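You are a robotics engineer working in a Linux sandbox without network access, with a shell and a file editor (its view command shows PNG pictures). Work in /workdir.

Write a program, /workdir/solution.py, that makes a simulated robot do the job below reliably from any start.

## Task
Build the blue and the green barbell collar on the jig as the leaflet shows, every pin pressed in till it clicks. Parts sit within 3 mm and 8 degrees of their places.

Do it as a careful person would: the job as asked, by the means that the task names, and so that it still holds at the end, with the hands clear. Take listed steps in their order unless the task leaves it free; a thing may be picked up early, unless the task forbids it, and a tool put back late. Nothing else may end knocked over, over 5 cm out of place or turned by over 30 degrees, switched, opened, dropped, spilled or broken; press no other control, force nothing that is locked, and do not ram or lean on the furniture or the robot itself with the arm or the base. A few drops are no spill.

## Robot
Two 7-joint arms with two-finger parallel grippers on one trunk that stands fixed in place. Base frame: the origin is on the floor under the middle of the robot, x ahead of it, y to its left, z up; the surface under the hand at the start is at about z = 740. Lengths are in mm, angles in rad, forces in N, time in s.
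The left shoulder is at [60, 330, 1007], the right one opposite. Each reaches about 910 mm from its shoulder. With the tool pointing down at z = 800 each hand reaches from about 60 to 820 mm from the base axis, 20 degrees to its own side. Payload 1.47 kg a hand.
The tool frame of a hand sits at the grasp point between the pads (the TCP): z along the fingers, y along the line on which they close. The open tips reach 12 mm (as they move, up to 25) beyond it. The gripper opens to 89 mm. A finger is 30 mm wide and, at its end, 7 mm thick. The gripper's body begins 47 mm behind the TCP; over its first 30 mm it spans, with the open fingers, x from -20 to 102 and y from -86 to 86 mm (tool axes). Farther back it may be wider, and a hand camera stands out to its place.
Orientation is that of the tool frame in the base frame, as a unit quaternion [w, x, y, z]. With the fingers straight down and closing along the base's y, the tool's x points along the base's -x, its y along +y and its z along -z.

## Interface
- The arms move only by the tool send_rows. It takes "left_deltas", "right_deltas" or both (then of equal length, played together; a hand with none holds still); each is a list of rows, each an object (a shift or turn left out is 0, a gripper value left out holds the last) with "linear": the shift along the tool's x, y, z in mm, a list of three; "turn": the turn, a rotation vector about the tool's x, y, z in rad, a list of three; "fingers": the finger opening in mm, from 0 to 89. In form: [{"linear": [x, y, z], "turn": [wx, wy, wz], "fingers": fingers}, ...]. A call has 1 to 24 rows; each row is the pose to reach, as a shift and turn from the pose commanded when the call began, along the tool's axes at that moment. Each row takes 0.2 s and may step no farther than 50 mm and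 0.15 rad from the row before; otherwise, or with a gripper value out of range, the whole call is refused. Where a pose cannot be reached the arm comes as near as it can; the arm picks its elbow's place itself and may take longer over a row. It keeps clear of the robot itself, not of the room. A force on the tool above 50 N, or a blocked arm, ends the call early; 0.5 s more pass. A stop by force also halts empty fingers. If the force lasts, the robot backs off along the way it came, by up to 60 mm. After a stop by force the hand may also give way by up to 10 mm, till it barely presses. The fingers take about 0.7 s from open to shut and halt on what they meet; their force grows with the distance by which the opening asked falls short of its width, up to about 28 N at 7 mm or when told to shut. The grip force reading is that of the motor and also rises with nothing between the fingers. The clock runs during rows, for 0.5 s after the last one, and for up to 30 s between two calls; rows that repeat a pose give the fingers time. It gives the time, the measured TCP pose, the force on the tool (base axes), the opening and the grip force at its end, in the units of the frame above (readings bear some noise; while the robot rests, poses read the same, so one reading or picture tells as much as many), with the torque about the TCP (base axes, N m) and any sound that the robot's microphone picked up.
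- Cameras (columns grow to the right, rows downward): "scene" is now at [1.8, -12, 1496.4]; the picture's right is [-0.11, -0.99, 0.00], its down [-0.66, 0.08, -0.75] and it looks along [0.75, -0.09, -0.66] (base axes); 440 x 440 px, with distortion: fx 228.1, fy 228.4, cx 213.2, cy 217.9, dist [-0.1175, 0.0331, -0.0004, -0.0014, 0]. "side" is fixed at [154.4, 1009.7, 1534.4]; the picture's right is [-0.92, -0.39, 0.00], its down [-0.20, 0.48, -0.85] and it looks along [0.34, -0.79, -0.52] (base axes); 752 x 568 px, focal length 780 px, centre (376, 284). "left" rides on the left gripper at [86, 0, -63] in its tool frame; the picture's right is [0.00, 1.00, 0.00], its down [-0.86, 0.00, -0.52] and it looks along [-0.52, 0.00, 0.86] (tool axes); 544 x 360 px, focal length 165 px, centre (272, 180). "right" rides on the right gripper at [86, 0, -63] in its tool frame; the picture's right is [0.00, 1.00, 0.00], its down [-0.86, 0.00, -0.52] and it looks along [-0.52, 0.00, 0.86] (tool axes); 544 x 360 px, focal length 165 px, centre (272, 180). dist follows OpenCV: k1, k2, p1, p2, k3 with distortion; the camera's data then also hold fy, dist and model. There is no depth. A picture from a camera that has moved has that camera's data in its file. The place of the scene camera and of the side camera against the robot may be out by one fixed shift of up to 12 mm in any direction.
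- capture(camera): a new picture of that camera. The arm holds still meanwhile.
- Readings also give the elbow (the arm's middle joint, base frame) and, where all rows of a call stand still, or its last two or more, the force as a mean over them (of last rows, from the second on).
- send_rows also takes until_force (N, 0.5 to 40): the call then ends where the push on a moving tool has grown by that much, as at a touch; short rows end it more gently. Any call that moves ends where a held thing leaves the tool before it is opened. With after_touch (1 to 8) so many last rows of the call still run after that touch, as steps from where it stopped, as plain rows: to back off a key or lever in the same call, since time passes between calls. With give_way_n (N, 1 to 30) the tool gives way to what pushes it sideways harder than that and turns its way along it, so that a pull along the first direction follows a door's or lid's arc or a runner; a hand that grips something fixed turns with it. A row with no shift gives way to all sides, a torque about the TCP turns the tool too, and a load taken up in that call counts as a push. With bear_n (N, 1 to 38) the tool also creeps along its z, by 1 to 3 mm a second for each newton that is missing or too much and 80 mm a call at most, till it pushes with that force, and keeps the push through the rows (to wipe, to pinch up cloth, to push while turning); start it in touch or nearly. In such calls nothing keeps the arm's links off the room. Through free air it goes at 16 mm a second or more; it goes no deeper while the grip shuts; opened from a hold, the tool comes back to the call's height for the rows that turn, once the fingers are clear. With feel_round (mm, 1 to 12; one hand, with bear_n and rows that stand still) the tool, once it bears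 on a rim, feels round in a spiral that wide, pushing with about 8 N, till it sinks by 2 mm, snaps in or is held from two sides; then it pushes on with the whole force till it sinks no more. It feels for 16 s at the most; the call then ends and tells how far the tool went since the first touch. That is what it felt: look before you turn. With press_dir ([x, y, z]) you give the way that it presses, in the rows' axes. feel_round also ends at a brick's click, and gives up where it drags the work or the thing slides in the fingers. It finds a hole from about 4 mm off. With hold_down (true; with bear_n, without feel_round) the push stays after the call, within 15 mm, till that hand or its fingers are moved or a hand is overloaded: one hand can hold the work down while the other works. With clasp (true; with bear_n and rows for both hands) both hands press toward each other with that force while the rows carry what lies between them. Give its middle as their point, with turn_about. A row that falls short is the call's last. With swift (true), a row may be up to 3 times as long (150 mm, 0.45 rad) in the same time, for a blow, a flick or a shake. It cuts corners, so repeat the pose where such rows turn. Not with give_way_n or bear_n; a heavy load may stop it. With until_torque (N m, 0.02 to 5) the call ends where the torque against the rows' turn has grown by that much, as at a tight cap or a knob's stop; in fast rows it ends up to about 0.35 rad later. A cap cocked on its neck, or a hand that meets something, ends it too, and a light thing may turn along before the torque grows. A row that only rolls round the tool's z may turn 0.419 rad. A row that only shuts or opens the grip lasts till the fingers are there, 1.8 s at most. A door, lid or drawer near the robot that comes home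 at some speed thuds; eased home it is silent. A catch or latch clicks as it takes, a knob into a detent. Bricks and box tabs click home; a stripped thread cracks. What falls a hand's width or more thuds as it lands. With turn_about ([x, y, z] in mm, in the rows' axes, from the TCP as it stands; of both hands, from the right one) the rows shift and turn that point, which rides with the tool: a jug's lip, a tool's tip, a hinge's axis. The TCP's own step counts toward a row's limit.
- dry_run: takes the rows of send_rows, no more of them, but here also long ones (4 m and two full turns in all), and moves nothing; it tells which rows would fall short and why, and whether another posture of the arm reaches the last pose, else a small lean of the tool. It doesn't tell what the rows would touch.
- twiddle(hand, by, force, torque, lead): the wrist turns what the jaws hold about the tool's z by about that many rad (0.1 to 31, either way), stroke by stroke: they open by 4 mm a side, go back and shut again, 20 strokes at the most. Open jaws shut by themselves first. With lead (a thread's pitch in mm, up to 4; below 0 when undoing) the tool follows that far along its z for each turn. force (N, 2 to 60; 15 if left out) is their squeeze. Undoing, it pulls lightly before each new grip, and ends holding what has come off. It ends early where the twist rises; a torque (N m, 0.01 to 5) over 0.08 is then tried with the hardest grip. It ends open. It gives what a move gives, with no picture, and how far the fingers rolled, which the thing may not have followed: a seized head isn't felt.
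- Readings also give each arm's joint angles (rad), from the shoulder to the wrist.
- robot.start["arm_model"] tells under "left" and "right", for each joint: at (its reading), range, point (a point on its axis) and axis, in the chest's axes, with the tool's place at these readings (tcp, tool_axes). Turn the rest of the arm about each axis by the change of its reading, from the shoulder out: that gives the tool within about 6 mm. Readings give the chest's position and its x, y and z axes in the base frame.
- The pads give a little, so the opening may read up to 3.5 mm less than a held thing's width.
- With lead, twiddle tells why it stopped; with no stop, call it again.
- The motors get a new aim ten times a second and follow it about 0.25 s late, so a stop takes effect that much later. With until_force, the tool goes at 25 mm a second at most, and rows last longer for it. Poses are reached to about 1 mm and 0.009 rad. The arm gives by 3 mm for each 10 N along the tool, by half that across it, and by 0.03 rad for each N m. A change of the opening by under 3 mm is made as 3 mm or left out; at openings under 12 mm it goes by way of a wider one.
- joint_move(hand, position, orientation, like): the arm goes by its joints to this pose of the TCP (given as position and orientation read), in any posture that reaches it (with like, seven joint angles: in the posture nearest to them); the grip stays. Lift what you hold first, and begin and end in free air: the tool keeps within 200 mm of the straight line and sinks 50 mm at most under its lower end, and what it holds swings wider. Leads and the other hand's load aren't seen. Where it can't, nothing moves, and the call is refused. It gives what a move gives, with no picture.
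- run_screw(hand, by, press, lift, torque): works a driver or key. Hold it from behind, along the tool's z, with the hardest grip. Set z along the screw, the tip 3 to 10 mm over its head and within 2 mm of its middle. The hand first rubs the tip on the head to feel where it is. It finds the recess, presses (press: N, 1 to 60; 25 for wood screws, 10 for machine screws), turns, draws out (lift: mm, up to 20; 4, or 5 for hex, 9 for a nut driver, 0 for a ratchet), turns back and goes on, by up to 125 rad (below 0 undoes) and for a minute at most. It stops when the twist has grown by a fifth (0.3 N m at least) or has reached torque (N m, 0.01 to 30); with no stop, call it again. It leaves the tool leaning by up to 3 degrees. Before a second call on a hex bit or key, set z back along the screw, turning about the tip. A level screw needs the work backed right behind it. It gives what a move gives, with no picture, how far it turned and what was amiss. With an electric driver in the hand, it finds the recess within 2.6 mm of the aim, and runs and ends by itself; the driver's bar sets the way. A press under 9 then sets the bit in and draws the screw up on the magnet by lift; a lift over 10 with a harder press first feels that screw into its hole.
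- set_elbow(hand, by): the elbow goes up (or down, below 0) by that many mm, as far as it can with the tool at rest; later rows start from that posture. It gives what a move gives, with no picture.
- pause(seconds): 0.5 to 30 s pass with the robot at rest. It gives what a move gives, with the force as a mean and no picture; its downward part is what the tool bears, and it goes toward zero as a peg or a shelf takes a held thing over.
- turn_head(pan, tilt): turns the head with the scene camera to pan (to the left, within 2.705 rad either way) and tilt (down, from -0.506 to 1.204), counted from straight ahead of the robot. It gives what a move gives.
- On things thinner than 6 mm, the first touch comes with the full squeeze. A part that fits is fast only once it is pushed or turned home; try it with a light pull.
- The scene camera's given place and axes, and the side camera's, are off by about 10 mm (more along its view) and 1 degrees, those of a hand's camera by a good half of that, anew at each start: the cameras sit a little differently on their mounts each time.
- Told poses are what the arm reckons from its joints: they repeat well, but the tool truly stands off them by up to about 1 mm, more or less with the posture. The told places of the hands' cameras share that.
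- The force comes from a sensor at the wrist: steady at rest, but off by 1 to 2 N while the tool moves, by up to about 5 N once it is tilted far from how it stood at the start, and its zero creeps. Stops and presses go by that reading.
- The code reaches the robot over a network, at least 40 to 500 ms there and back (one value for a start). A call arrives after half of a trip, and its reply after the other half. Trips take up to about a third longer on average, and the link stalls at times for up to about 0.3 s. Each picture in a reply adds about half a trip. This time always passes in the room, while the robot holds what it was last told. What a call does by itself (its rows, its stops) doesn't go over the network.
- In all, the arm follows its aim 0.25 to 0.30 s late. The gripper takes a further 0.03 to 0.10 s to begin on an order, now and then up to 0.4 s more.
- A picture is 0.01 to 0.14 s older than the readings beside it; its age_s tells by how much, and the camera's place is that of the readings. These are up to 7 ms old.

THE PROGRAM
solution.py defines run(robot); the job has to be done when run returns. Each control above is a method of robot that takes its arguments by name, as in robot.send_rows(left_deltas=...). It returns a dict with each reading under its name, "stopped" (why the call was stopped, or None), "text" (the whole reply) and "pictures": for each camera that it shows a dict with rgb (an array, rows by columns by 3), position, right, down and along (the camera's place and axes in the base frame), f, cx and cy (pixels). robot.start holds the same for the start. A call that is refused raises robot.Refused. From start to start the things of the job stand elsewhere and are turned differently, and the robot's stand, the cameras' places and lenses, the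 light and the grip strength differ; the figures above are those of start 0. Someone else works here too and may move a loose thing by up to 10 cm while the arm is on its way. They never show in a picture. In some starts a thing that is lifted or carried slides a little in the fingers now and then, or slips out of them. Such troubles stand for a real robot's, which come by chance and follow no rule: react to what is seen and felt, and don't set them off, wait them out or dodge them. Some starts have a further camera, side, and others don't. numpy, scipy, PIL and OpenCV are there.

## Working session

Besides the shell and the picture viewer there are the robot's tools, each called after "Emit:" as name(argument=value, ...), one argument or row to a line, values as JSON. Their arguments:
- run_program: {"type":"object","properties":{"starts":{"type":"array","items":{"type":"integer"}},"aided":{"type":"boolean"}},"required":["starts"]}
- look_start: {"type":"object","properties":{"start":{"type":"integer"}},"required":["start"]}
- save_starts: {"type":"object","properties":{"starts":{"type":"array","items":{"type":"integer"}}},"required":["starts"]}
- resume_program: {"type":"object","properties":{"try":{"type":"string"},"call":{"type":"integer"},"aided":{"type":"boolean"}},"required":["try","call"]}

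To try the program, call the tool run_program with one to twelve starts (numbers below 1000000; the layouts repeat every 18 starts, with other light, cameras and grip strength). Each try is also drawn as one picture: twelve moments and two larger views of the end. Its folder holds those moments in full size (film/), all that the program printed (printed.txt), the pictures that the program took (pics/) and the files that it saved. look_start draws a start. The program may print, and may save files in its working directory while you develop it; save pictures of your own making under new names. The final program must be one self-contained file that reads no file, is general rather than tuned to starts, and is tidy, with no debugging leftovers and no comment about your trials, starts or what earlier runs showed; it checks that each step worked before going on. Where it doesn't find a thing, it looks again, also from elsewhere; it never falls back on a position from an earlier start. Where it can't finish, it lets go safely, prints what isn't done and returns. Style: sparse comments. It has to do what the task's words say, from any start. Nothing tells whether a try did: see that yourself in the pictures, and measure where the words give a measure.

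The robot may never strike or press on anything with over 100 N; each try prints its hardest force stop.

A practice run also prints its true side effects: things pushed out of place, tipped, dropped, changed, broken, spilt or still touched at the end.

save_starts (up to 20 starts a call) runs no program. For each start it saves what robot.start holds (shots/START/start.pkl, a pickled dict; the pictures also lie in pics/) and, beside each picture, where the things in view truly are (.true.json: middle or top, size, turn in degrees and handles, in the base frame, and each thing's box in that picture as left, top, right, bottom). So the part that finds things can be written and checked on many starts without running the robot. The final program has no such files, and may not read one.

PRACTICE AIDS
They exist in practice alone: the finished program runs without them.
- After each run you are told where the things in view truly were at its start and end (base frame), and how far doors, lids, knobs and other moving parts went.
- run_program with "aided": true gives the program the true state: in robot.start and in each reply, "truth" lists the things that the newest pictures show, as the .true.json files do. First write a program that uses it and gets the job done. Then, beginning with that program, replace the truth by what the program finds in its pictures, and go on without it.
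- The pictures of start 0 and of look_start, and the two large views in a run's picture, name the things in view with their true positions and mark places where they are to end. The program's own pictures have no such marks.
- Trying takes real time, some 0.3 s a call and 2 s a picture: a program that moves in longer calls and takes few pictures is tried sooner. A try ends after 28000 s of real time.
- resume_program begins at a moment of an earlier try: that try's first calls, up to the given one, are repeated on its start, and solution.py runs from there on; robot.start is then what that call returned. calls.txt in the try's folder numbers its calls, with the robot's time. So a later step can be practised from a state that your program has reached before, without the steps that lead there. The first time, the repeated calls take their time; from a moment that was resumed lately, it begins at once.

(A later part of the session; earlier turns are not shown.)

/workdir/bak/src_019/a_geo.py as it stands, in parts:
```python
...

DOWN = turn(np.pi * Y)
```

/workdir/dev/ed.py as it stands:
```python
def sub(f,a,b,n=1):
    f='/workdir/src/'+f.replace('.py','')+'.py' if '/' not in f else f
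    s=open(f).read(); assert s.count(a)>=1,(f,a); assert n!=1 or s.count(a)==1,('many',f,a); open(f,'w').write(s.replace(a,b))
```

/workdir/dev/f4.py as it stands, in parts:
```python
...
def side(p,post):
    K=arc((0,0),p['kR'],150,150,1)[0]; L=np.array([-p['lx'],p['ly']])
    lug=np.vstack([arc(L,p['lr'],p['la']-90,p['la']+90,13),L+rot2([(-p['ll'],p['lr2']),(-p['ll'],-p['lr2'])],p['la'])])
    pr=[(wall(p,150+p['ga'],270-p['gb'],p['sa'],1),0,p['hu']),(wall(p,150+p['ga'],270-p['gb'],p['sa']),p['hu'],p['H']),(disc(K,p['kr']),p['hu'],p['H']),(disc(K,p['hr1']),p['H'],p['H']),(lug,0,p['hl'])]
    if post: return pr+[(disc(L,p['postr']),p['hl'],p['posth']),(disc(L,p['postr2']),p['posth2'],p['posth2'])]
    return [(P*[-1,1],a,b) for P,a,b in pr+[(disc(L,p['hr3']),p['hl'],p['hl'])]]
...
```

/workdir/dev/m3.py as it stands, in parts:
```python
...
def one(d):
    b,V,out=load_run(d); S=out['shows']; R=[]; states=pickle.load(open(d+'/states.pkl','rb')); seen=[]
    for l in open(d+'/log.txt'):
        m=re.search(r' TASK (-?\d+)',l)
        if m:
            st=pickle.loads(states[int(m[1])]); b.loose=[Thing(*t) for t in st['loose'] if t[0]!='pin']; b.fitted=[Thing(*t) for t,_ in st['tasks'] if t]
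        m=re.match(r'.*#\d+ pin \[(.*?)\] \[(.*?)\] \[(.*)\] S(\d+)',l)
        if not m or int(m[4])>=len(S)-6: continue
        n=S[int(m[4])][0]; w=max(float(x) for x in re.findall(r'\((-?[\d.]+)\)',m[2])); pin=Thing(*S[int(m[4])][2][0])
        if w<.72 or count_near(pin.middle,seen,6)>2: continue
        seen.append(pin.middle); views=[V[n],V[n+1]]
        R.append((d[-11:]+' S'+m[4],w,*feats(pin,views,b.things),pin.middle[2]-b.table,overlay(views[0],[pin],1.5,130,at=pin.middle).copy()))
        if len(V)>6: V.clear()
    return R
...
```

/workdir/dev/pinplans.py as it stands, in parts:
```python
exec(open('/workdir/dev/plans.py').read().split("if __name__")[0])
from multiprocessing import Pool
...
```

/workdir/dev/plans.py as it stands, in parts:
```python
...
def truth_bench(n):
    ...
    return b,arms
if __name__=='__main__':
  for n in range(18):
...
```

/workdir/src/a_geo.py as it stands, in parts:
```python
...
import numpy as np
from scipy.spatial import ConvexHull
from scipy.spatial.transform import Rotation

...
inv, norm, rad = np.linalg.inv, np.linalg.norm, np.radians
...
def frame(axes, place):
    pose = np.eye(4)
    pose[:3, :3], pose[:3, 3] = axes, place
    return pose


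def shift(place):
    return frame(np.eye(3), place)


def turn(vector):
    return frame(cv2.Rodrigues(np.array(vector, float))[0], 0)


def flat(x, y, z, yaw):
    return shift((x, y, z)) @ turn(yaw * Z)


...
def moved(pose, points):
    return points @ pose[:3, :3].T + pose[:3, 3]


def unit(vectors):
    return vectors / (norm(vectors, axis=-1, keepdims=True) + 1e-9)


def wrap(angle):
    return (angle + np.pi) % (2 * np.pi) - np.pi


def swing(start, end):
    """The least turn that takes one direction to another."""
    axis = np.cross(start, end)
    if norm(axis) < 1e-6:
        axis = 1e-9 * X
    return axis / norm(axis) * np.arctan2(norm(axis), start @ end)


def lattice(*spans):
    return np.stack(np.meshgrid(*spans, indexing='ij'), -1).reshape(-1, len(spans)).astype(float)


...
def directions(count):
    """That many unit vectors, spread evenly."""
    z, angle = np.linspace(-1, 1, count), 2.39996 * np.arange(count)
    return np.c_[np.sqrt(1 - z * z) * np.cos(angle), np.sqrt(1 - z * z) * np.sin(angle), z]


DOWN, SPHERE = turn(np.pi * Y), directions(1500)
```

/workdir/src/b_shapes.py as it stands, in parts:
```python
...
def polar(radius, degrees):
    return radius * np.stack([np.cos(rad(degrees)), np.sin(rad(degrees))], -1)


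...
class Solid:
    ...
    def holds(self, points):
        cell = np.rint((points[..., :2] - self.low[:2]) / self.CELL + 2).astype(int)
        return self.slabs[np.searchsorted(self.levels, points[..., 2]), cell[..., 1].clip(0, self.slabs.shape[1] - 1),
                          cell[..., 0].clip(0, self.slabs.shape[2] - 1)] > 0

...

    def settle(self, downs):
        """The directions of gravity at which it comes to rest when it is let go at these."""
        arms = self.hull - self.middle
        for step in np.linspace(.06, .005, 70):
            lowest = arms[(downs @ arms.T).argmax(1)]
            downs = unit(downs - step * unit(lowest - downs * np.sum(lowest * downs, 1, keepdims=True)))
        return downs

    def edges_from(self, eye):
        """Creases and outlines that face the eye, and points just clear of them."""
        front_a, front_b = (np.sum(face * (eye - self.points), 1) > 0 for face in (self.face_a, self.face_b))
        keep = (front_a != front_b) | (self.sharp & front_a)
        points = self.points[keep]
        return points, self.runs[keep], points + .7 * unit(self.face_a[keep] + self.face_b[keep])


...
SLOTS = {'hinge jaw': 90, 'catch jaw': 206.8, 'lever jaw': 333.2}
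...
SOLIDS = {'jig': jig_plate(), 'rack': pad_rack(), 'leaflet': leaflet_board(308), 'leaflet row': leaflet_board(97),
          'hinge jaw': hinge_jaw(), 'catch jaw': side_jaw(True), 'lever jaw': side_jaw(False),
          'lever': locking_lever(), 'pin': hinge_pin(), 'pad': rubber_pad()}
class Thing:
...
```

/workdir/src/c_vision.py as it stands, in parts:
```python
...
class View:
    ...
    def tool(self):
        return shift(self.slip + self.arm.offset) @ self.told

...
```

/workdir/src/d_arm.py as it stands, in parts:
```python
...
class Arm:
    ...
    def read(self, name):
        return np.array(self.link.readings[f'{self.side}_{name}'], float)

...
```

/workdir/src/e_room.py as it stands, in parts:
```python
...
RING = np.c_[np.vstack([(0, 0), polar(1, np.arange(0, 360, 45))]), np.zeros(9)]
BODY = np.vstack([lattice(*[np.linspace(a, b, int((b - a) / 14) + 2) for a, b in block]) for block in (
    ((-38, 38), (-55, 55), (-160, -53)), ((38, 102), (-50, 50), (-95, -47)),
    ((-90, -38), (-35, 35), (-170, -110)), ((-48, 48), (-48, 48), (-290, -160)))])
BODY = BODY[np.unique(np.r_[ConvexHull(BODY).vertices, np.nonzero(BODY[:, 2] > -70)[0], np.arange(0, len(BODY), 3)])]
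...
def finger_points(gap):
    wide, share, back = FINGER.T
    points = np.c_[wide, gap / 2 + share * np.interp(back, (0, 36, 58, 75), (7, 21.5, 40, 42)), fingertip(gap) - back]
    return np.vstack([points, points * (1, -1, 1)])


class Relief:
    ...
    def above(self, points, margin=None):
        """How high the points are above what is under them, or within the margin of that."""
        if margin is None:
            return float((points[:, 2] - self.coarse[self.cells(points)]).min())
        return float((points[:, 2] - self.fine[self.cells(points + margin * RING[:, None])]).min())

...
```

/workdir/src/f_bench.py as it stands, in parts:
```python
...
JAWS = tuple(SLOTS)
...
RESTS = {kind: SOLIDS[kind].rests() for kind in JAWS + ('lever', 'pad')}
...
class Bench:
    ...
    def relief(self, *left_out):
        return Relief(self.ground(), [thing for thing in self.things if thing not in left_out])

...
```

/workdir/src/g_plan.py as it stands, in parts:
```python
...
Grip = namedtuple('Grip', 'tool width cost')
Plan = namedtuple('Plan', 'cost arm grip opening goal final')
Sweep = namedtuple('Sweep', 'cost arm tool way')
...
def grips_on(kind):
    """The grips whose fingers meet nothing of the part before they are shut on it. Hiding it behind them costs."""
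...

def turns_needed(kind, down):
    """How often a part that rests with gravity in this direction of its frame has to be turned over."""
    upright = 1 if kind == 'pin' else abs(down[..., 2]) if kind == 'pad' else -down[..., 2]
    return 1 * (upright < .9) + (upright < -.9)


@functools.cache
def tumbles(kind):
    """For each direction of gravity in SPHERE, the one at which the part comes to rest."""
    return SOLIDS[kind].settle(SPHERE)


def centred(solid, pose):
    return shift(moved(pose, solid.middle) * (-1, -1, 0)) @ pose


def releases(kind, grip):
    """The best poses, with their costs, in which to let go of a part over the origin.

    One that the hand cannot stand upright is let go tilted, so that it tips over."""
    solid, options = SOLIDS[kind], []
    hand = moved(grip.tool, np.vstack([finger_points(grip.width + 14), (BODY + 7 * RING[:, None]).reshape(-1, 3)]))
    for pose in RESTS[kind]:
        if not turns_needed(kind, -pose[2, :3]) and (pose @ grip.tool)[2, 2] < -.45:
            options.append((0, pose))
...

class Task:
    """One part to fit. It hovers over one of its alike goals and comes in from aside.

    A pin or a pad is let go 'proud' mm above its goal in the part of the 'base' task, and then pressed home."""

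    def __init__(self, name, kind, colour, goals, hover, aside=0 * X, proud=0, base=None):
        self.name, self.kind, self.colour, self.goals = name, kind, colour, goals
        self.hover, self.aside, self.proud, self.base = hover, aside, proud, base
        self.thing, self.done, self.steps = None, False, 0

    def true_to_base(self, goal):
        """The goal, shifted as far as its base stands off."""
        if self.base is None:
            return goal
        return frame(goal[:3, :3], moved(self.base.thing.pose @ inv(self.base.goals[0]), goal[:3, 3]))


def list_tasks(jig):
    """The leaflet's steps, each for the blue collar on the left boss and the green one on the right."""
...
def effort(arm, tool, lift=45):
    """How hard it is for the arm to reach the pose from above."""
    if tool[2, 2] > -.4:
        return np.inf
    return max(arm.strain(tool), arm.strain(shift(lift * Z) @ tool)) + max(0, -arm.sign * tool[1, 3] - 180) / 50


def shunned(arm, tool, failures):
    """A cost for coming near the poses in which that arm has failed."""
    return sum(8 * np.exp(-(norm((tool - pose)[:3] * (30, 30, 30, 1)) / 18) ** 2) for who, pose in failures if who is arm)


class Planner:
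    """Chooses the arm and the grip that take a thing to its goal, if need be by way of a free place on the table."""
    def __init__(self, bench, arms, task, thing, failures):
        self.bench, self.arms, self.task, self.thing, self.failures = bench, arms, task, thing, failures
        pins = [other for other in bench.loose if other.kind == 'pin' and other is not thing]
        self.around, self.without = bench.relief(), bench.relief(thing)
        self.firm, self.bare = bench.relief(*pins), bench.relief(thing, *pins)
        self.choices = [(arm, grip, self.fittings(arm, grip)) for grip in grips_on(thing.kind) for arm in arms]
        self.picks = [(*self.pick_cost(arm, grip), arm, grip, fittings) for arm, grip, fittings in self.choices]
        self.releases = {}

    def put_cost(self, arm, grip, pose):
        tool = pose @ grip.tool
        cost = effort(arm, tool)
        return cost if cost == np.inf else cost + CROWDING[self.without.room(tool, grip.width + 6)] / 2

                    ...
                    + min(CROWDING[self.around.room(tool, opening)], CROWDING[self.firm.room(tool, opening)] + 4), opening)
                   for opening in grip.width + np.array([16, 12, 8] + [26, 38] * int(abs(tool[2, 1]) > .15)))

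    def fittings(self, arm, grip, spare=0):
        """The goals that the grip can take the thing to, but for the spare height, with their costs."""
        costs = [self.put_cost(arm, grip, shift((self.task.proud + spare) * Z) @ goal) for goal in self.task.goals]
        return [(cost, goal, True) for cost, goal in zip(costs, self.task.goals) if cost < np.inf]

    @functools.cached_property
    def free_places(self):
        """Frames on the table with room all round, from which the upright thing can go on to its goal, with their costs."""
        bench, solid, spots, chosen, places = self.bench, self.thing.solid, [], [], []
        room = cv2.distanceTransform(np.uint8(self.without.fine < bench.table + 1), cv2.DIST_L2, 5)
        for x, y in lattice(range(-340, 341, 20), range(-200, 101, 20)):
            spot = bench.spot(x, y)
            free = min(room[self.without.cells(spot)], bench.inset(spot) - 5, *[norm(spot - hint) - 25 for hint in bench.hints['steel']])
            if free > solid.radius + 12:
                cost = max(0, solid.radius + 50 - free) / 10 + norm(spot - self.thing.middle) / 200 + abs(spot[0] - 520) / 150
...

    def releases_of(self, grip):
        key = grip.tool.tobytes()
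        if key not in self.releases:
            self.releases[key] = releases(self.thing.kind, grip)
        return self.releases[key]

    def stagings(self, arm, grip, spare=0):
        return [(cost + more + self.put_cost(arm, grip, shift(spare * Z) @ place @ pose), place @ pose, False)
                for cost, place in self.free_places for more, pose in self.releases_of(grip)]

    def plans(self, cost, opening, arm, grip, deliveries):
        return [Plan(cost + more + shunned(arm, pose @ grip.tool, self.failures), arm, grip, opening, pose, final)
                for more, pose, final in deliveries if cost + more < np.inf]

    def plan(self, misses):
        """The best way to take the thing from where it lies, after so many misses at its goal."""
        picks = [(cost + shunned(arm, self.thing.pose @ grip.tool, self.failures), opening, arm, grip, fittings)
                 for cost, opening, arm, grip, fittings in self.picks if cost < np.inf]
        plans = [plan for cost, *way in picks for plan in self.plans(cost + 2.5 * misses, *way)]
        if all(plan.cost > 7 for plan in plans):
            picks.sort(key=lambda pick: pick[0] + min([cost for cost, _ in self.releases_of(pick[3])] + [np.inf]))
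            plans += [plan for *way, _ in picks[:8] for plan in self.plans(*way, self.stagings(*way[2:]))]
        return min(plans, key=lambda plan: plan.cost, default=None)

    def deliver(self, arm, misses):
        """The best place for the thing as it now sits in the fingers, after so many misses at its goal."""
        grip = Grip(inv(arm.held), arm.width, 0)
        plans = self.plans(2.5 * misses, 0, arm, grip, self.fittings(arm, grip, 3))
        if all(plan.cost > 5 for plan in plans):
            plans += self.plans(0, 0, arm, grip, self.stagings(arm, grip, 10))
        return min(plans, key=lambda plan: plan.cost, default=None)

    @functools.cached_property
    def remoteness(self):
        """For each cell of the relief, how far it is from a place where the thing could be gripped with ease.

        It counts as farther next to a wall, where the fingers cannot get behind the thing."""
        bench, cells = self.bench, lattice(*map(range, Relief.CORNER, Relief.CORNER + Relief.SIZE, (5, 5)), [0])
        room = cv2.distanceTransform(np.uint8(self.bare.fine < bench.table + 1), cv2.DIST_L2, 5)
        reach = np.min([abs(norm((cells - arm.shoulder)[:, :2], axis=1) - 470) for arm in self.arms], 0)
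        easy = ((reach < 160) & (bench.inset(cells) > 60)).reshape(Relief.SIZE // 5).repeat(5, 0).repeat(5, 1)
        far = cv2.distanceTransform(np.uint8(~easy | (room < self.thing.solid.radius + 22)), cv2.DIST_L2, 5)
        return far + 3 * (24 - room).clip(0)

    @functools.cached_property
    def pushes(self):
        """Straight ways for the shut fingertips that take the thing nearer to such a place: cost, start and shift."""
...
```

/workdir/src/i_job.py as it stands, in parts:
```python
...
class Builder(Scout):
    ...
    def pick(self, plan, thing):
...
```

Emit:
resume_program(
  try="022_start22",
  call=494,
  aided=true,
)

```text
start 22: the program ran to its end; ended at 930 s after 18 calls; force stops 0; side effects: none; picture: runs/023_start22/film.png
truly, at the start (base frame, mm): hinge jaw middle [639.0, 221.0, 760.0], turned 88.0 degrees; catch jaw middle [471.0, 181.0, 760.0], turned -73.0 degrees; lever jaw middle [636.0, 320.0, 760.0], turned 88.0 degrees; locking lever middle [421.0, 305.0, 750.0], turned 35.0 degrees; rubber pad middle [387.0, 62.0, 760.0], turned 0.0 degrees; rubber pad middle [387.0, 16.0, 760.0], turned 0.0 degrees; rubber pad middle [387.0, -30.0, 760.0], turned 0.0 degrees; hinge jaw middle [657.0, -130.0, 760.0], turned 72.0 degrees; catch jaw middle [604.0, -238.0, 760.0], turned -80.0 degrees; lever jaw middle [468.0, -336.0, 760.0], turned 7.0 degrees; locking lever middle [306.0, -357.0, 750.0], turned 105.0 degrees; rubber pad middle [387.0, -76.0, 760.0], turned 0.0 degrees; rubber pad middle [387.0, -122.0, 760.0], turned 0.0 degrees; rubber pad middle [387.0, -168.0, 760.0], turned 0.0 degrees; hinge pin middle [668.0, -35.0, 745.0], turned -31.0 degrees; hinge pin middle [356.0, 144.0, 745.0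], turned -165.0 degrees
truly, at the end (base frame, mm): hinge jaw middle [601.0, 17.0, 770.0], turned -90.0 degrees; catch jaw middle [563.0, 40.0, 770.0], turned -91.0 degrees; lever jaw middle [646.0, 249.0, 752.0], turned -94.0 degrees; locking lever middle [421.0, 305.0, 750.0], turned 35.0 degrees; rubber pad middle [387.0, 62.0, 760.0], turned 0.0 degrees; rubber pad middle [387.0, 16.0, 760.0], turned 0.0 degrees; rubber pad middle [387.0, -30.0, 760.0], turned 0.0 degrees; hinge jaw middle [601.0, -123.0, 770.0], turned -90.0 degrees; catch jaw middle [563.0, -99.0, 770.0], turned -90.0 degrees; lever jaw middle [468.0, -336.0, 760.0], turned 7.0 degrees; locking lever middle [306.0, -357.0, 750.0], turned 105.0 degrees; rubber pad middle [387.0, -122.0, 760.0], turned 0.0 degrees; rubber pad middle [387.0, -168.0, 760.0], turned 0.0 degrees; hinge pin middle [677.0, -346.0, 745.0], turned 129.0 degrees; hinge pin middle [356.0, 144.0, 745.0], turned -165.0 degrees; hinge pin middle [362.0, -246.0, 745.0], turned 113.0 degrees
```

View /workdir/runs/023_start22/steps.png

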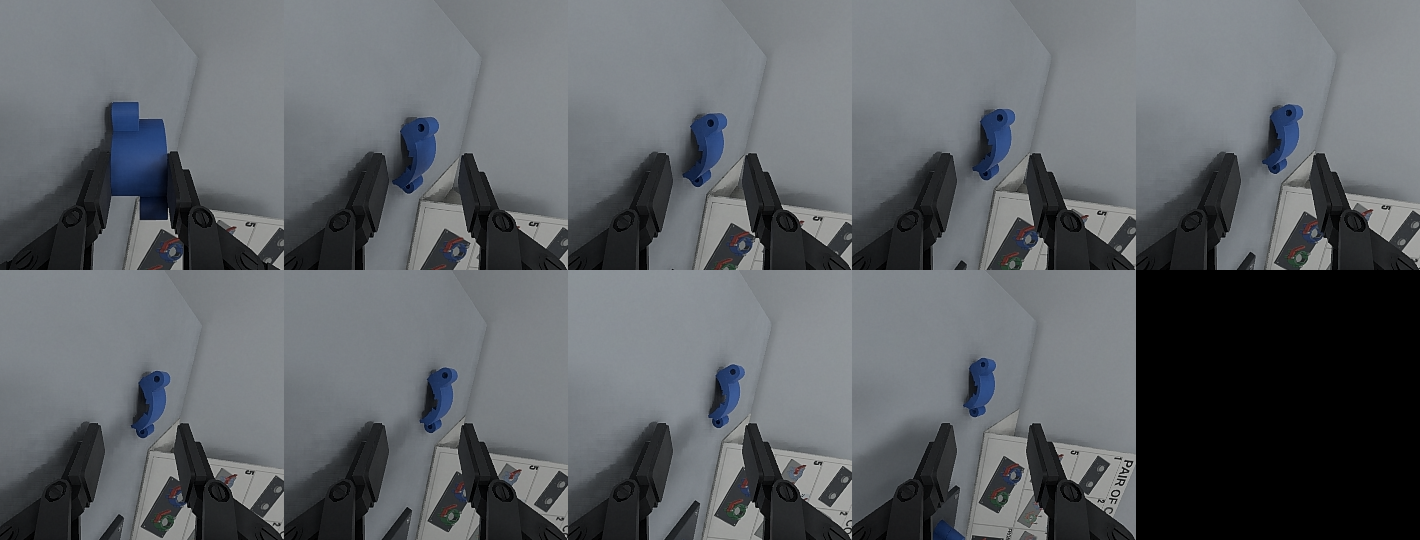

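```bash
cd /workdir && for d in runs/0{13,14,15,16,17,18,19,20,21}_*; do [ -f $d/log.txt ] && grep -H "LOST" $d/log.txt | sed 's/runs\///; s/\/log.txt//; s/  */ /g' | cut -c1-100; done; ls -d runs/0{13,14,15,16,17,18,19,20,21}_* | wc -l; for d in runs/02[0-2]_*; do grep -H "put down .* False" $d/log.txt | wc -l | tr '\n' ' '; done
```

```text
015_start4: 318 #229 LOST catch jaw [523.3 99.6 848.6] 0.0 S7
019_start2: 549 #397 LOST lever [571.9 254.7 865.9] 0.0 S21
019_start3:2217 #1396 LOST pin [436.8 273.9 854.1] 0.0 S114
019_start3:2310 #1456 LOST pin [437.4 354. 828.9] 0.0 S119
019_start3:4127 #2583 LOST pad [516.6 -41.6 858. ] 0.0 S206
019_start4: 485 #330 LOST lever jaw [ 528.7 -220.6 854.2] 0.0 S16
019_start8: 593 #349 LOST lever jaw [ 543.8 -222.8 854.8] 0.0 S17
020_start0: 970 #744 LOST pin [445.6 -16.2 788.1] 0.0 S48
020_start2: 500 #357 LOST lever jaw [688. 298.7 855.9] 0.0 S18
020_start2: 803 #562 LOST lever [ 464.4 -174. 849.6] 0.0 S35
020_start2:1630 #1167 LOST pin [ 518.5 -174.6 797.6] 0.0 S79
020_start3:1275 #836 LOST pin [329.9 180.9 844.3] 0.0 S51
020_start4:1165 #832 LOST pin [ 566.1 -366.1 846.7] 0.0 S55
021_start12:1259 #841 LOST pin [ 495.8 -128.2 841.2] 0.0 S62
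021_start12:1768 #1169 LOST pin [514.4 258.8 851.6] 0.0 S96
021_start16: 648 #441 LOST lever [541.5 201.7 857.4] 0.0 S28
021_start17:2402 #1388 LOST pad [336.4 -76.8 857.7] 0.0 S100
41
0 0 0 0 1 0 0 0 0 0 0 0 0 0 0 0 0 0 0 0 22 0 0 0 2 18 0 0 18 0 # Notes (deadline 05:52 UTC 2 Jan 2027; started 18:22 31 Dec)
```

```bash
cd /workdir && cat dev/ed.py && cat > /tmp/e1.py <<'E'
exec(open('/workdir/dev/ed.py').read())
import re
sub('a_geo', "from scipy.spatial import ConvexHull\n", "from scipy.spatial import ConvexHull, cKDTree\n")
sub('a_geo', "DOWN, SPHERE = turn(np.pi * Y), directions(1500)", "DOWN = turn(np.pi * Y)")
s = open('/workdir/src/b_shapes.py').read()
a, b = s.index('    def settle(self, downs):'), s.index('    def edges_from')
open('/workdir/src/b_shapes.py', 'w').write(s[:a] + s[b:])
s = open('/workdir/src/g_plan.py').read()
a, b = s.index('def turns_needed'), s.index('class Task:')
s = s[:a] + '''def turns_needed(kind, down):
    """How many quarter turns a part needs to be upright, with gravity in this direction of its frame."""
    upright = 1 if kind == 'pin' else abs(down[2]) if kind == 'pad' else -down[2]
    return int(upright < .45) + int(upright < -.45)


def centred(solid, pose):
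    return shift(moved(pose, solid.middle) * (-1, -1, 0)) @ pose


def way_out(solid, grip):
    """The direction, in the part's frame, in which the opened fingers come off it."""
    fingers, steps = moved(grip.tool, finger_points(grip.width + 10)), np.arange(0, 50, 4)[:, None, None]
    ways = [grip.tool[:3, :3] @ (np.sin(angle), 0, -np.cos(angle)) for angle in (0, .3, -.3, .6, -.6)]
    return min(ways, key=lambda way: solid.holds(fingers + way * steps).sum())


def hand_space(solid, grip):
    """Points on the fingers and on the body of a hand that comes to this grip or leaves it."""
    fingers, steps = np.vstack([finger_points(grip.width + more) for more in (0, 14)]), np.outer((0, 20, 45), way_out(solid, grip))
    return [(moved(grip.tool, points) + steps[:, None]).reshape(-1, 3) for points in (fingers, BODY)]


''' + s[b:]
s = s.replace("Plan = namedtuple('Plan', 'cost arm grip opening goal final')", "Plan = namedtuple('Plan', 'cost arm grip opening goal final taking', defaults=[None])")
s = s.replace("        self.releases = {}\n", "")
a, b = s.index('    def releases_of'), s.index('    @functools.cached_property\n    def remoteness')
s = s[:a] + '''    def stagings(self, arm, grip, spare=0):
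        """Poses on the table in which the grip can leave the thing, with their costs."""
        kind, solid, down = self.thing.kind, self.thing.solid, grip.tool[:3, 2]
        rests = [(16 * turns_needed(kind, -pose[2, :3]), pose) for pose in RESTS[kind] if (pose @ grip.tool)[2, 2] < -.45]
        askew = 50, shift((solid.hull @ down).max() * Z) @ turn(swing(down, -Z))
        more, pose = min(rests + [askew], key=lambda rest: rest[0])
        poses = [(cost, place @ centred(solid, pose)) for cost, place in self.free_places]
        return [(cost + more + self.put_cost(arm, grip, shift(spare * Z) @ pose), pose, False) for cost, pose in poses]

    @functools.cached_property
    def meeting_places(self):
        """Points in the air that both hands reach, if possible over the bare table, with their costs."""
        places = []
        for spot in lattice((400, 460, 520), range(-240, 241, 40), [self.bench.table + 105]):
            clear = self.without.above(spot + 45 * RING)
            places.append((norm(spot[:2] - (460, 0)) / 150 + 2 * (clear < 100), spot + max(0, 80 - clear) * Z))
        return sorted(places, key=lambda place: place[0])[:12:3]

    def takings(self, arm, grip):
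        """Grips by which the other hand could take the thing from this one and hold it more upright, the best first."""
        kind, solid, down = self.thing.kind, self.thing.solid, grip.tool[:3, 2]
        options = [(min([cost for cost, _, _ in fittings] + [8 + 12 * turns]) + taking.cost + shunned(other, taking.tool, self.failures), other, taking)
                   for other, taking, fittings in self.choices if other is not arm and -.5 < taking.tool[:3, 2] @ down < .5
                   and (turns := turns_needed(kind, taking.tool[:3, 2])) < turns_needed(kind, down)]
        giver = options and [cKDTree(points) for points in hand_space(solid, grip)]
        for cost, other, taking in sorted(options, key=lambda option: option[0]):
            gaps = [tree.query(points, distance_upper_bound=30)[0].min() for points in hand_space(solid, taking) for tree in giver]
            if gaps[0] > 3.5 and min(gaps[1:]) > 16:
                yield cost + max(0, 10 - gaps[0]) / 2, other, taking

    def handovers(self, arm, grip):
        """Poses in the air in which the other hand can take the thing over, with their costs and its grips."""
        options = []
        for cost, other, taking in itertools.islice(self.takings(arm, grip), 12):
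            up, across = -unit(taking.tool[:3, 2] + grip.tool[:3, 2]), arm.sign * unit(taking.tool[:3, 2] - grip.tool[:3, 2])
            between = frame(np.array([np.cross(across, up), across, up]), 0) @ shift(-self.thing.solid.middle)
            for (more, spot), yaw in itertools.product(self.meeting_places, (0, .5, -.5)):
                pose = flat(*spot, yaw) @ between
                tools = pose @ grip.tool, pose @ taking.tool
                if all(self.without.above(moved(tool, BODY)) > 25 for tool in tools):
                    strain = effort(arm, tools[0], 0) + effort(other, tools[1], 0)
                    options.append((4 + cost + more + 2 * abs(yaw) + strain, pose, False, taking))
        return options

    def plans(self, cost, opening, arm, grip, deliveries):
        return [Plan(cost + more + shunned(arm, pose @ grip.tool, self.failures), arm, grip, opening, pose, *rest)
                for more, pose, *rest in deliveries if cost + more < np.inf]

    def plan(self, misses):
        """The best way to take the thing from where it lies, after so many misses at its goal."""
        picks = [(cost + shunned(arm, self.thing.pose @ grip.tool, self.failures), opening, arm, grip, fittings)
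                 for cost, opening, arm, grip, fittings in self.picks if cost < np.inf]
        plans = [plan for cost, *way in picks for plan in self.plans(cost + 2.5 * misses, *way)]
        if all(plan.cost > 7 for plan in plans):
            picks.sort(key=lambda pick: pick[0] + 6 * turns_needed(self.thing.kind, pick[3].tool[:3, 2]))
            plans += [plan for *way, _ in picks[:10] for plan in self.plans(*way, self.stagings(*way[2:]) + self.handovers(*way[2:]))]
        return min(plans, key=lambda plan: plan.cost, default=None)

    def deliver(self, arm, misses, alone=False):
        """The best place for the thing as it now sits in the fingers, after so many misses at its goal."""
        grip = Grip(inv(arm.held), arm.width, 0)
        plans = self.plans(2.5 * misses, 0, arm, grip, self.fittings(arm, grip, 3))
        if all(plan.cost > 5 for plan in plans):
            plans += self.plans(0, 0, arm, grip, self.stagings(arm, grip, 10) + ([] if alone else self.handovers(arm, grip)))
        return min(plans, key=lambda plan: plan.cost, default=None)

''' + s[b:]
open('/workdir/src/g_plan.py', 'w').write(s)
E
python /tmp/e1.py && cat > dev/ho.py <<'E'
exec(open('/workdir/dev/plans.py').read().split("if __name__")[0])
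rng=np.random.default_rng(int(sys.argv[1]))
for kind in sys.argv[2].split(','):
  kind=kind.replace('_',' ')
  for rest in RESTS[kind]:
    n=int(rng.integers(18)); b,arms=truth_bench(n); tasks=list_tasks(b.jig); task=[t for t in tasks if t.kind==kind][int(rng.integers(2))]
    for t in tasks[:tasks.index(task)]:
        if t.kind!='pin': b.loose.remove(min((x for x in b.loose if x.kind==t.kind and x.colour==t.colour),key=lambda x:norm(x.middle-t.goals[0][:3,3])))
        t.thing=Thing(t.kind,t.colour,t.goals[0]); b.fitted.append(t.thing)
    th=min((t for t in b.loose if t.kind==task.kind and t.colour==task.colour),key=lambda t:norm(t.middle-task.goals[0][:3,3]))
    while True:
        th.pose=flat(*b.spot(rng.choice([-1,1])*rng.uniform(190,330),rng.uniform(-180,60)),rng.uniform(0,6.3))@centred(th.solid,rest)
        if b.relief(th).above(moved(th.pose,th.solid.hull))>-1: break
    t0=time.time(); P=Planner(b,arms,task,th,[]); p=P.plan(0); s=''
    for k in range(4):
        if not p: s+=' NONE'; break
        s+=' %s%.1f%s'%(p.arm.side[0],p.cost,'F' if p.final else 'H(%.0f,%.0f w%.0f)'%(*p.goal[:2,3],p.taking.width) if p.taking else 'T%d'%turns_needed(kind,-p.goal[2,:3]))
        if not p.taking: break
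        o=arms[p.arm is arms[0]]; o.held,o.width=inv(p.taking.tool),p.taking.width; p=P.deliver(o,0)
    print(n,kind,rest[2,:3],s,'t%.1f'%(time.time()-t0),flush=True)
E
python dev/ho.py 1 lever_jaw,hinge_jaw,catch_jaw,lever,pad
```

```text
def sub(f,a,b,n=1):
    f='/workdir/src/'+f.replace('.py','')+'.py' if '/' not in f else f
    s=open(f).read(); assert s.count(a)>=1,(f,a); assert n!=1 or s.count(a)==1,('many',f,a); open(f,'w').write(s.replace(a,b))
8 lever jaw [0. 0. 1.]  r0.2F t1.7
17 lever jaw [-0.95  0.32  0.  ]  l21.4T1 t19.8
1 lever jaw [ 0.9  -0.44 -0.  ]  r21.3T1 t20.7
13 lever jaw [ 0.  0. -1.]  r29.3H(489,67 w40) l9.5H(431,93 w15) r0.0F t49.3
3 hinge jaw [0. 0. 1.]  l0.2F t2.7
9 hinge jaw [ 0. -1.  0.]  l22.3T1 t17.6
11 hinge jaw [0. 1. 0.]  r22.0T1 t19.8
14 hinge jaw [ 0.  0. -1.]  l31.7H(435,59 w40) r10.7H(485,-245 w14) l0.0F t43.2
15 hinge jaw [0.99 0.13 0.  ]  r10.0H(435,-205 w14) l0.0F t12.9
6 hinge jaw [-0.99  0.13  0.  ]  r22.2H(545,115 w14) l8.2T0 t20.7
7 catch jaw [0. 0. 1.]  r1.5F t1.1
4 catch jaw [0.95 0.32 0.  ]  l21.2T1 t17.5
5 catch jaw [-0.9  -0.44 -0.  ]  r21.3T1 t19.4
5 catch jaw [ 0.  0. -1.]  r29.8H(427,58 w40) l10.4H(373,126 w14) r0.0F t54.2
4 catch jaw [ 0.35  0.25 -0.9 ]  l33.2H(433,182 w40) r9.5H(487,154 w14) l0.0F t57.8
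3 lever [0. 0. 1.]  l2.5F t2.0
15 lever [ 0.  0. -1.]  r26.6H(504,-205 w20) l9.3H(416,-193 w9) r1.1F t20.7
3 lever [-0.3  -0.95  0.  ]  r8.7H(454,-175 w9) l0.3F t7.2
5 lever [ 0.59  0.8  -0.  ]  r9.0H(433,54 w9) l0.3F t11.4
17 lever [-0.03  1.    0.  ]  l12.3H(439,193 w9) r1.1F t17.0
9 lever [-0.99  0.13  0.  ]  l7.9F t9.4
16 pad [0. 0. 1.]  r0.0F t0.4
9 pad [0. 1. 0.]  l5.1T0 t3.1
12 pad [ 0. -1.  0.]  r1.0F t0.4
7 pad [ 0.  0. -1.]  r1.7F t0.4
```

```bash
cd /workdir && cat > dev/ho2.py <<'E'
exec(open('/workdir/dev/plans.py').read().split("if __name__")[0])
kind='lever jaw'; solid=SOLIDS[kind]; rest=RESTS[kind][int(sys.argv[1])]; print(rest[2])
G=grips_on(kind); tops=[g for g in G if g.tool[2,2]<-.5]; print(len(G),len(tops))
spaces=[hand_space(solid,g) for g in tops]; out=[]
for g in G:
    t=rest@g.tool
    if abs(g.tool[2,2])<.1 and t[2,2]<-.6 and moved(t,finger_points(55))[:,2].min()>0 and g.tool[2,1]>0:
        trees=[cKDTree(p) for p in hand_space(solid,g)]; ok=[]
        for h,sp in list(zip(tops,spaces))[::2]:
            gaps=[tree.query(p[::3],distance_upper_bound=30)[0].min() for p in sp for tree in trees]
            ok.append((min(gaps[0]-3.5,min(gaps[1:])-16),h.cost,np.round(gaps),np.degrees(np.arccos(-h.tool[2,2]))))
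        best=max(ok,key=lambda o:o[0]); good=[o[1] for o in ok if o[0]>0]
        print('lean %.0f cost %.1f'%(np.degrees(np.arccos(-t[2,2])),g.cost),(t[:3,3]-moved(rest,solid.middle)).round(),len(good),min(good+[99]),best[2],round(best[3]))
E
python dev/ho2.py 2 | sort -k2,2n | awk 'NR%2==0' | head -50
```

```text
lean 6 cost 1.0 [ -6. -11.  18.] 0 99 [ 1. 16. 18. inf] 0
lean 6 cost 1.0 [ 6. 12. 22.] 0 99 [ 2. 22. 21. inf] 0
lean 6 cost 1.0 [-2. -4. 22.] 0 99 [ 1. 22. inf inf] 38
lean 6 cost 1.5 [ -9. -17.  13.] 0 99 [ 1. 16. inf inf] 38
lean 6 cost 2.3 [ -6. -11.  23.] 0 99 [ 2. 20. 20. inf] 0
lean 6 cost 2.3 [ 2.  5. 23.] 0 99 [ 1. inf inf inf] 38
lean 6 cost 2.3 [ 6. 12. 19.] 0 99 [ 1. 19. 20. inf] 0
lean 6 cost 2.3 [ 9. 19. 21.] 0 99 [ 2. 25. 26. inf] 8
lean 6 cost 2.3 [-2. -4. 17.] 0 99 [ 1. 15. 14. inf] 15
lean 6 cost 2.3 [16. 33. 12.] 8 2.6266666666666665 [ 6. 23. inf inf] 15
lean 6 cost 3.5 [-12. -24.  14.] 6 3.71 [ 7. 20. inf inf] 15
lean 14 cost 1.0 [ 3.  7. 21.] 0 99 [ 1. 18. inf inf] 21
lean 14 cost 1.0 [ 9. 20. 13.] 0 99 [ 0. 14. 20. inf] 15
lean 14 cost 1.0 [-5. -9. 21.] 0 99 [ 1. inf inf inf] 28
lean 14 cost 2.3 [ -5. -10.  20.] 0 99 [ 1. inf inf inf] 21
lean 14 cost 2.3 [ -8. -16.  19.] 0 99 [ 1. inf 28. inf] 8
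lean 14 cost 2.3 [ 3.  7. 16.] 0 99 [ 1. 16. 19. inf] 15
lean 14 cost 2.3 [-1. -0. 20.] 0 99 [ 1. 18. 19. inf] 0
lean 14 cost 2.3 [-5. -8. 21.] 0 99 [ 1. inf inf inf] 38
lean 14 cost 2.3 [13. 27. 15.] 0 99 [ 1. 13. 15. inf] 21
lean 26 cost 1.0 [ 0.  2. 20.] 0 99 [ 1. 26. 29. inf] 21
lean 26 cost 1.0 [ 8. 18. 20.] 0 99 [ 1. inf inf inf] 28
lean 26 cost 1.0 [12. 25. 17.] 0 99 [ 3. inf inf inf] 38
lean 26 cost 2.3 [ 1.  3. 25.] 0 99 [ 1. 17. 23. inf] 8
lean 26 cost 2.3 [ 5. 11. 24.] 0 99 [ 1. inf inf inf] 15
lean 26 cost 2.3 [ 9. 19. 20.] 0 99 [ 1. inf inf inf] 21
lean 26 cost 2.3 [11. 24. 17.] 0 99 [ 2. inf inf inf] 38
lean 26 cost 2.3 [15. 32. 13.] 0 99 [ 3. inf inf inf] 28
lean 26 cost 3.1 [ -9. -18.  14.] 0 99 [ 1. 14. 20. inf] 21
lean 34 cost 1.0 [ 0.  1. 19.] 0 99 [ 1. inf inf inf] 15
lean 34 cost 1.0 [-11. -22.  15.] 0 99 [ 3. inf inf inf] 15
lean 34 cost 2.3 [ -7. -12.  15.] 0 99 [ 1. inf inf inf] 38
lean 34 cost 2.3 [ 3.  7. 23.] 0 99 [ 1. 27. 26. inf] 28
lean 34 cost 2.3 [-1. -1. 24.] 0 99 [ 1. 22. 23. inf] 21
lean 34 cost 2.3 [-11. -22.  14.] 0 99 [ 3. inf inf inf] 28
lean 34 cost 2.3 [-5. -8. 23.] 0 99 [ 1. inf inf inf] 21
lean 46 cost 1.0 [ 7. 14. 18.] 0 99 [ 1. inf 19. inf] 0
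lean 46 cost 1.0 [14. 30. 13.] 4 5.076666666666667 [ 4. inf inf inf] 38
lean 46 cost 2.3 [ 4.  9. 23.] 0 99 [ 1. 21. 25. inf] 15
lean 46 cost 2.3 [12. 25. 19.] 0 99 [ 1. inf inf inf] 38
lean 46 cost 2.6 [-3. -6. 18.] 0 99 [ 0. 30. inf inf] 38
```

```bash
cd /workdir && cat > /tmp/q.py <<'E'
exec(open('/workdir/dev/lib.py').read())
for kind in JAWS:
    G=[g for g in grips_on(kind) if g.tool[2,2]<-.5][::2]; print(kind,len(G))
    o=np.r_[polar(1,SLOTS[kind]),0]; al=np.cross(Z,o)
    print(' '.join('%d/%d/%d'%(round(wrap(np.arctan2(g.tool[1,1],g.tool[0,1])-rad(SLOTS[kind])+np.pi/2)%np.pi*57.3-90),round(np.degrees(np.arcsin(g.tool[:3,2]@np.cross(Z,g.tool[:3,1])*np.sign(g.tool[:3,1]@o)))),round(g.tool[:3,3]@al)) for g in G))
E
python /tmp/q.py
```

```text
hinge jaw 86
0/0/0 0/8/-2 0/-8/2 0/15/-4 0/-15/4 0/21/-6 0/-21/6 0/15/-3 0/-15/3 0/28/-5 0/-28/5 0/38/-6 7/0/4 7/8/1 7/-8/6 7/15/-1 7/-15/8 7/21/-2 7/-21/10 7/15/1 7/-15/7 7/28/-1 7/-28/9 7/-38/9 -7/0/-4 -7/8/-6 -7/-8/-1 -7/15/-8 -7/-15/1 -7/21/-10 -7/-21/2 -7/15/-7 -7/-15/-1 -7/28/-9 -7/-28/1 -7/38/-9 14/0/8 14/8/5 14/-8/10 14/15/3 14/-15/12 14/21/2 14/-21/13 14/15/4 14/-15/10 14/28/2 14/-28/12 14/38/2 14/-38/13 -14/0/-8 -14/8/-10 -14/-8/-5 -14/15/-12 -14/-15/-3 -14/21/-13 -14/-21/-2 -14/15/-10 -14/-15/-4 -14/28/-12 -14/-28/-2 -14/-38/-2 21/0/11 21/8/9 21/-8/14 21/15/7 21/-15/15 21/21/6 21/-21/17 21/15/8 21/-15/14 21/28/6 21/-28/15 21/38/5 21/-38/16 -21/0/-11 -21/8/-14 -21/-8/-9 -21/15/-15 -21/-15/-7 -21/21/-17 -21/-21/-6 -21/15/-14 -21/-15/-8 -21/-28/-6 -21/38/-16 -21/-38/-5
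catch jaw 66
0/0/0 0/8/-2 0/-8/2 0/15/-4 0/-15/4 0/21/-6 0/-21/6 0/15/-3 0/-15/3 0/28/-5 0/-28/5 0/38/-6 0/-38/6 7/0/4 7/8/1 7/-8/6 7/15/-1 7/-15/8 7/21/-2 7/-21/10 7/15/1 7/-15/7 7/28/-1 7/38/-2 -7/0/-4 -7/8/-6 -7/-8/-1 -7/15/-8 -7/-15/1 -7/21/-10 -7/-21/2 -7/15/-7 -7/-15/-1 -7/-28/1 -7/-38/2 14/0/8 14/8/5 14/-8/10 14/15/3 14/-15/12 14/21/2 14/-21/13 14/15/4 14/-28/12 14/-38/13 -14/0/-8 -14/8/-10 -14/-8/-5 -14/15/-12 -14/-15/-3 -14/21/-13 -14/-21/-2 -14/15/-10 -14/-15/-4 -14/28/-12 -14/-28/-2 -14/38/-13 -14/-38/-2 -21/0/-11 -21/8/-14 -21/-8/-9 -21/15/-15 -21/-15/-7 -21/21/-17 -21/-21/-6 -21/15/-14
lever jaw 81
0/0/0 0/8/-2 0/-8/2 0/15/-4 0/-15/4 0/21/-6 0/-21/6 0/15/-3 0/-15/3 0/28/-5 0/-28/5 0/-38/6 7/0/4 7/8/1 7/-8/6 7/15/-1 7/-15/8 7/21/-2 7/-21/10 7/15/1 7/-15/7 7/28/-1 7/-28/9 7/38/-2 -7/0/-4 -7/8/-6 -7/-8/-1 -7/15/-8 -7/-15/1 -7/21/-10 -7/-21/2 -7/15/-7 -7/-15/-1 -7/28/-9 -7/-28/1 -7/38/-9 -7/-38/2 14/0/8 14/8/5 14/-8/10 14/15/3 14/-15/12 14/21/2 14/-21/13 14/15/4 14/-15/10 14/28/2 14/-28/12 14/38/2 14/-38/13 -14/0/-8 -14/8/-10 -14/-8/-5 -14/15/-12 -14/-15/-3 -14/21/-13 -14/-21/-2 -14/-15/-4 -14/28/-12 -14/-28/-2 -14/38/-13 -14/-38/-2 21/0/11 21/8/9 21/-8/14 21/15/7 21/-15/15 21/21/6 21/-21/17 21/-15/14 -21/0/-11 -21/8/-14 -21/-8/-9 -21/15/-15 -21/-15/-7 -21/21/-17 -21/-21/-6 -21/-15/-8 -21/-28/-6 -21/38/-16 -21/-38/-5
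```

```bash
cd /workdir && cat > /tmp/q.py <<'E'
exec(open('/workdir/dev/lib.py').read())
kind='lever jaw'; solid=SOLIDS[kind]; rest=RESTS[kind][2]
G=grips_on(kind); tops=[g for g in G if g.tool[2,2]<-.5]
o=np.r_[polar(1,SLOTS[kind]),0]; al=np.cross(Z,o); F=np.array([al,o,Z])
for g in G:
    t=rest@g.tool
    if abs(g.tool[2,2])<.1 and norm((t[:3,3]-moved(rest,solid.middle))-(13,27,15))<1.5 and g.tool[2,1]>0:
        print('giver',F@g.tool[:3,3],F@g.tool[:3,2],F@way_out(solid,g)); A=hand_space(solid,g)[0]; tree=cKDTree(A)
        for h in tops[::2]:
            if abs(h.tool[:3,3]@al)>13:
                B=hand_space(solid,h)[0]; d,i=tree.query(B); k=d.argmin(); print(F@h.tool[:3,3],F@h.tool[:3,2],F@way_out(solid,h),d[k].round(1),F@B[k])
        break
E
python /tmp/q.py
```

```text
giver [27.7  43.5  19.75] [ 0.23 -0.97  0.  ] [-0.23  0.97  0.  ]
[13.34 28.82 52.71] [-0.35  0.09 -0.93] [ 0.35 -0.09  0.93] 0.2 [17.95 57.48 46.29]
[-13.34  28.82  52.71] [ 0.35  0.09 -0.93] [-0.35 -0.09  0.93] 4.6 [13.3  16.12 38.02]
[13.53 28.61 50.61] [-0.13  0.05 -0.99] [ 0.13 -0.05  0.99] 0.2 [ 7.25 60.31 43.03]
[15.32 27.69 51.92] [-0.24  0.09 -0.97] [ 0.24 -0.09  0.97] 0.1 [18.15 42.16 54.79]
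[16.75 26.98 52.71] [-0.33  0.13 -0.93] [ 0.33 -0.13  0.93] 0.2 [17.59 44.96 55.8 ]
[13.97 27.71 42.43] [-0.24  0.09 -0.97] [ 0.24 -0.09  0.97] 0.2 [17.79 58.42 39.42]
[-13.53  28.61  50.61] [ 0.13  0.05 -0.99] [-0.13 -0.05  0.99] 7.4 [12.26 11.82 37.09]
[-15.32  27.69  51.92] [ 0.24  0.09 -0.97] [-0.24 -0.09  0.97] 6.8 [12.25 12.64 37.82]
[-16.75  26.98  52.71] [ 0.33  0.13 -0.93] [-0.33 -0.13  0.93] 5.7 [12.71 13.79 38.02]
[-15.69  25.15  43.67] [ 0.57  0.22 -0.79] [-0.57 -0.22  0.79] 3.7 [15.98 14.96 36.49]
```

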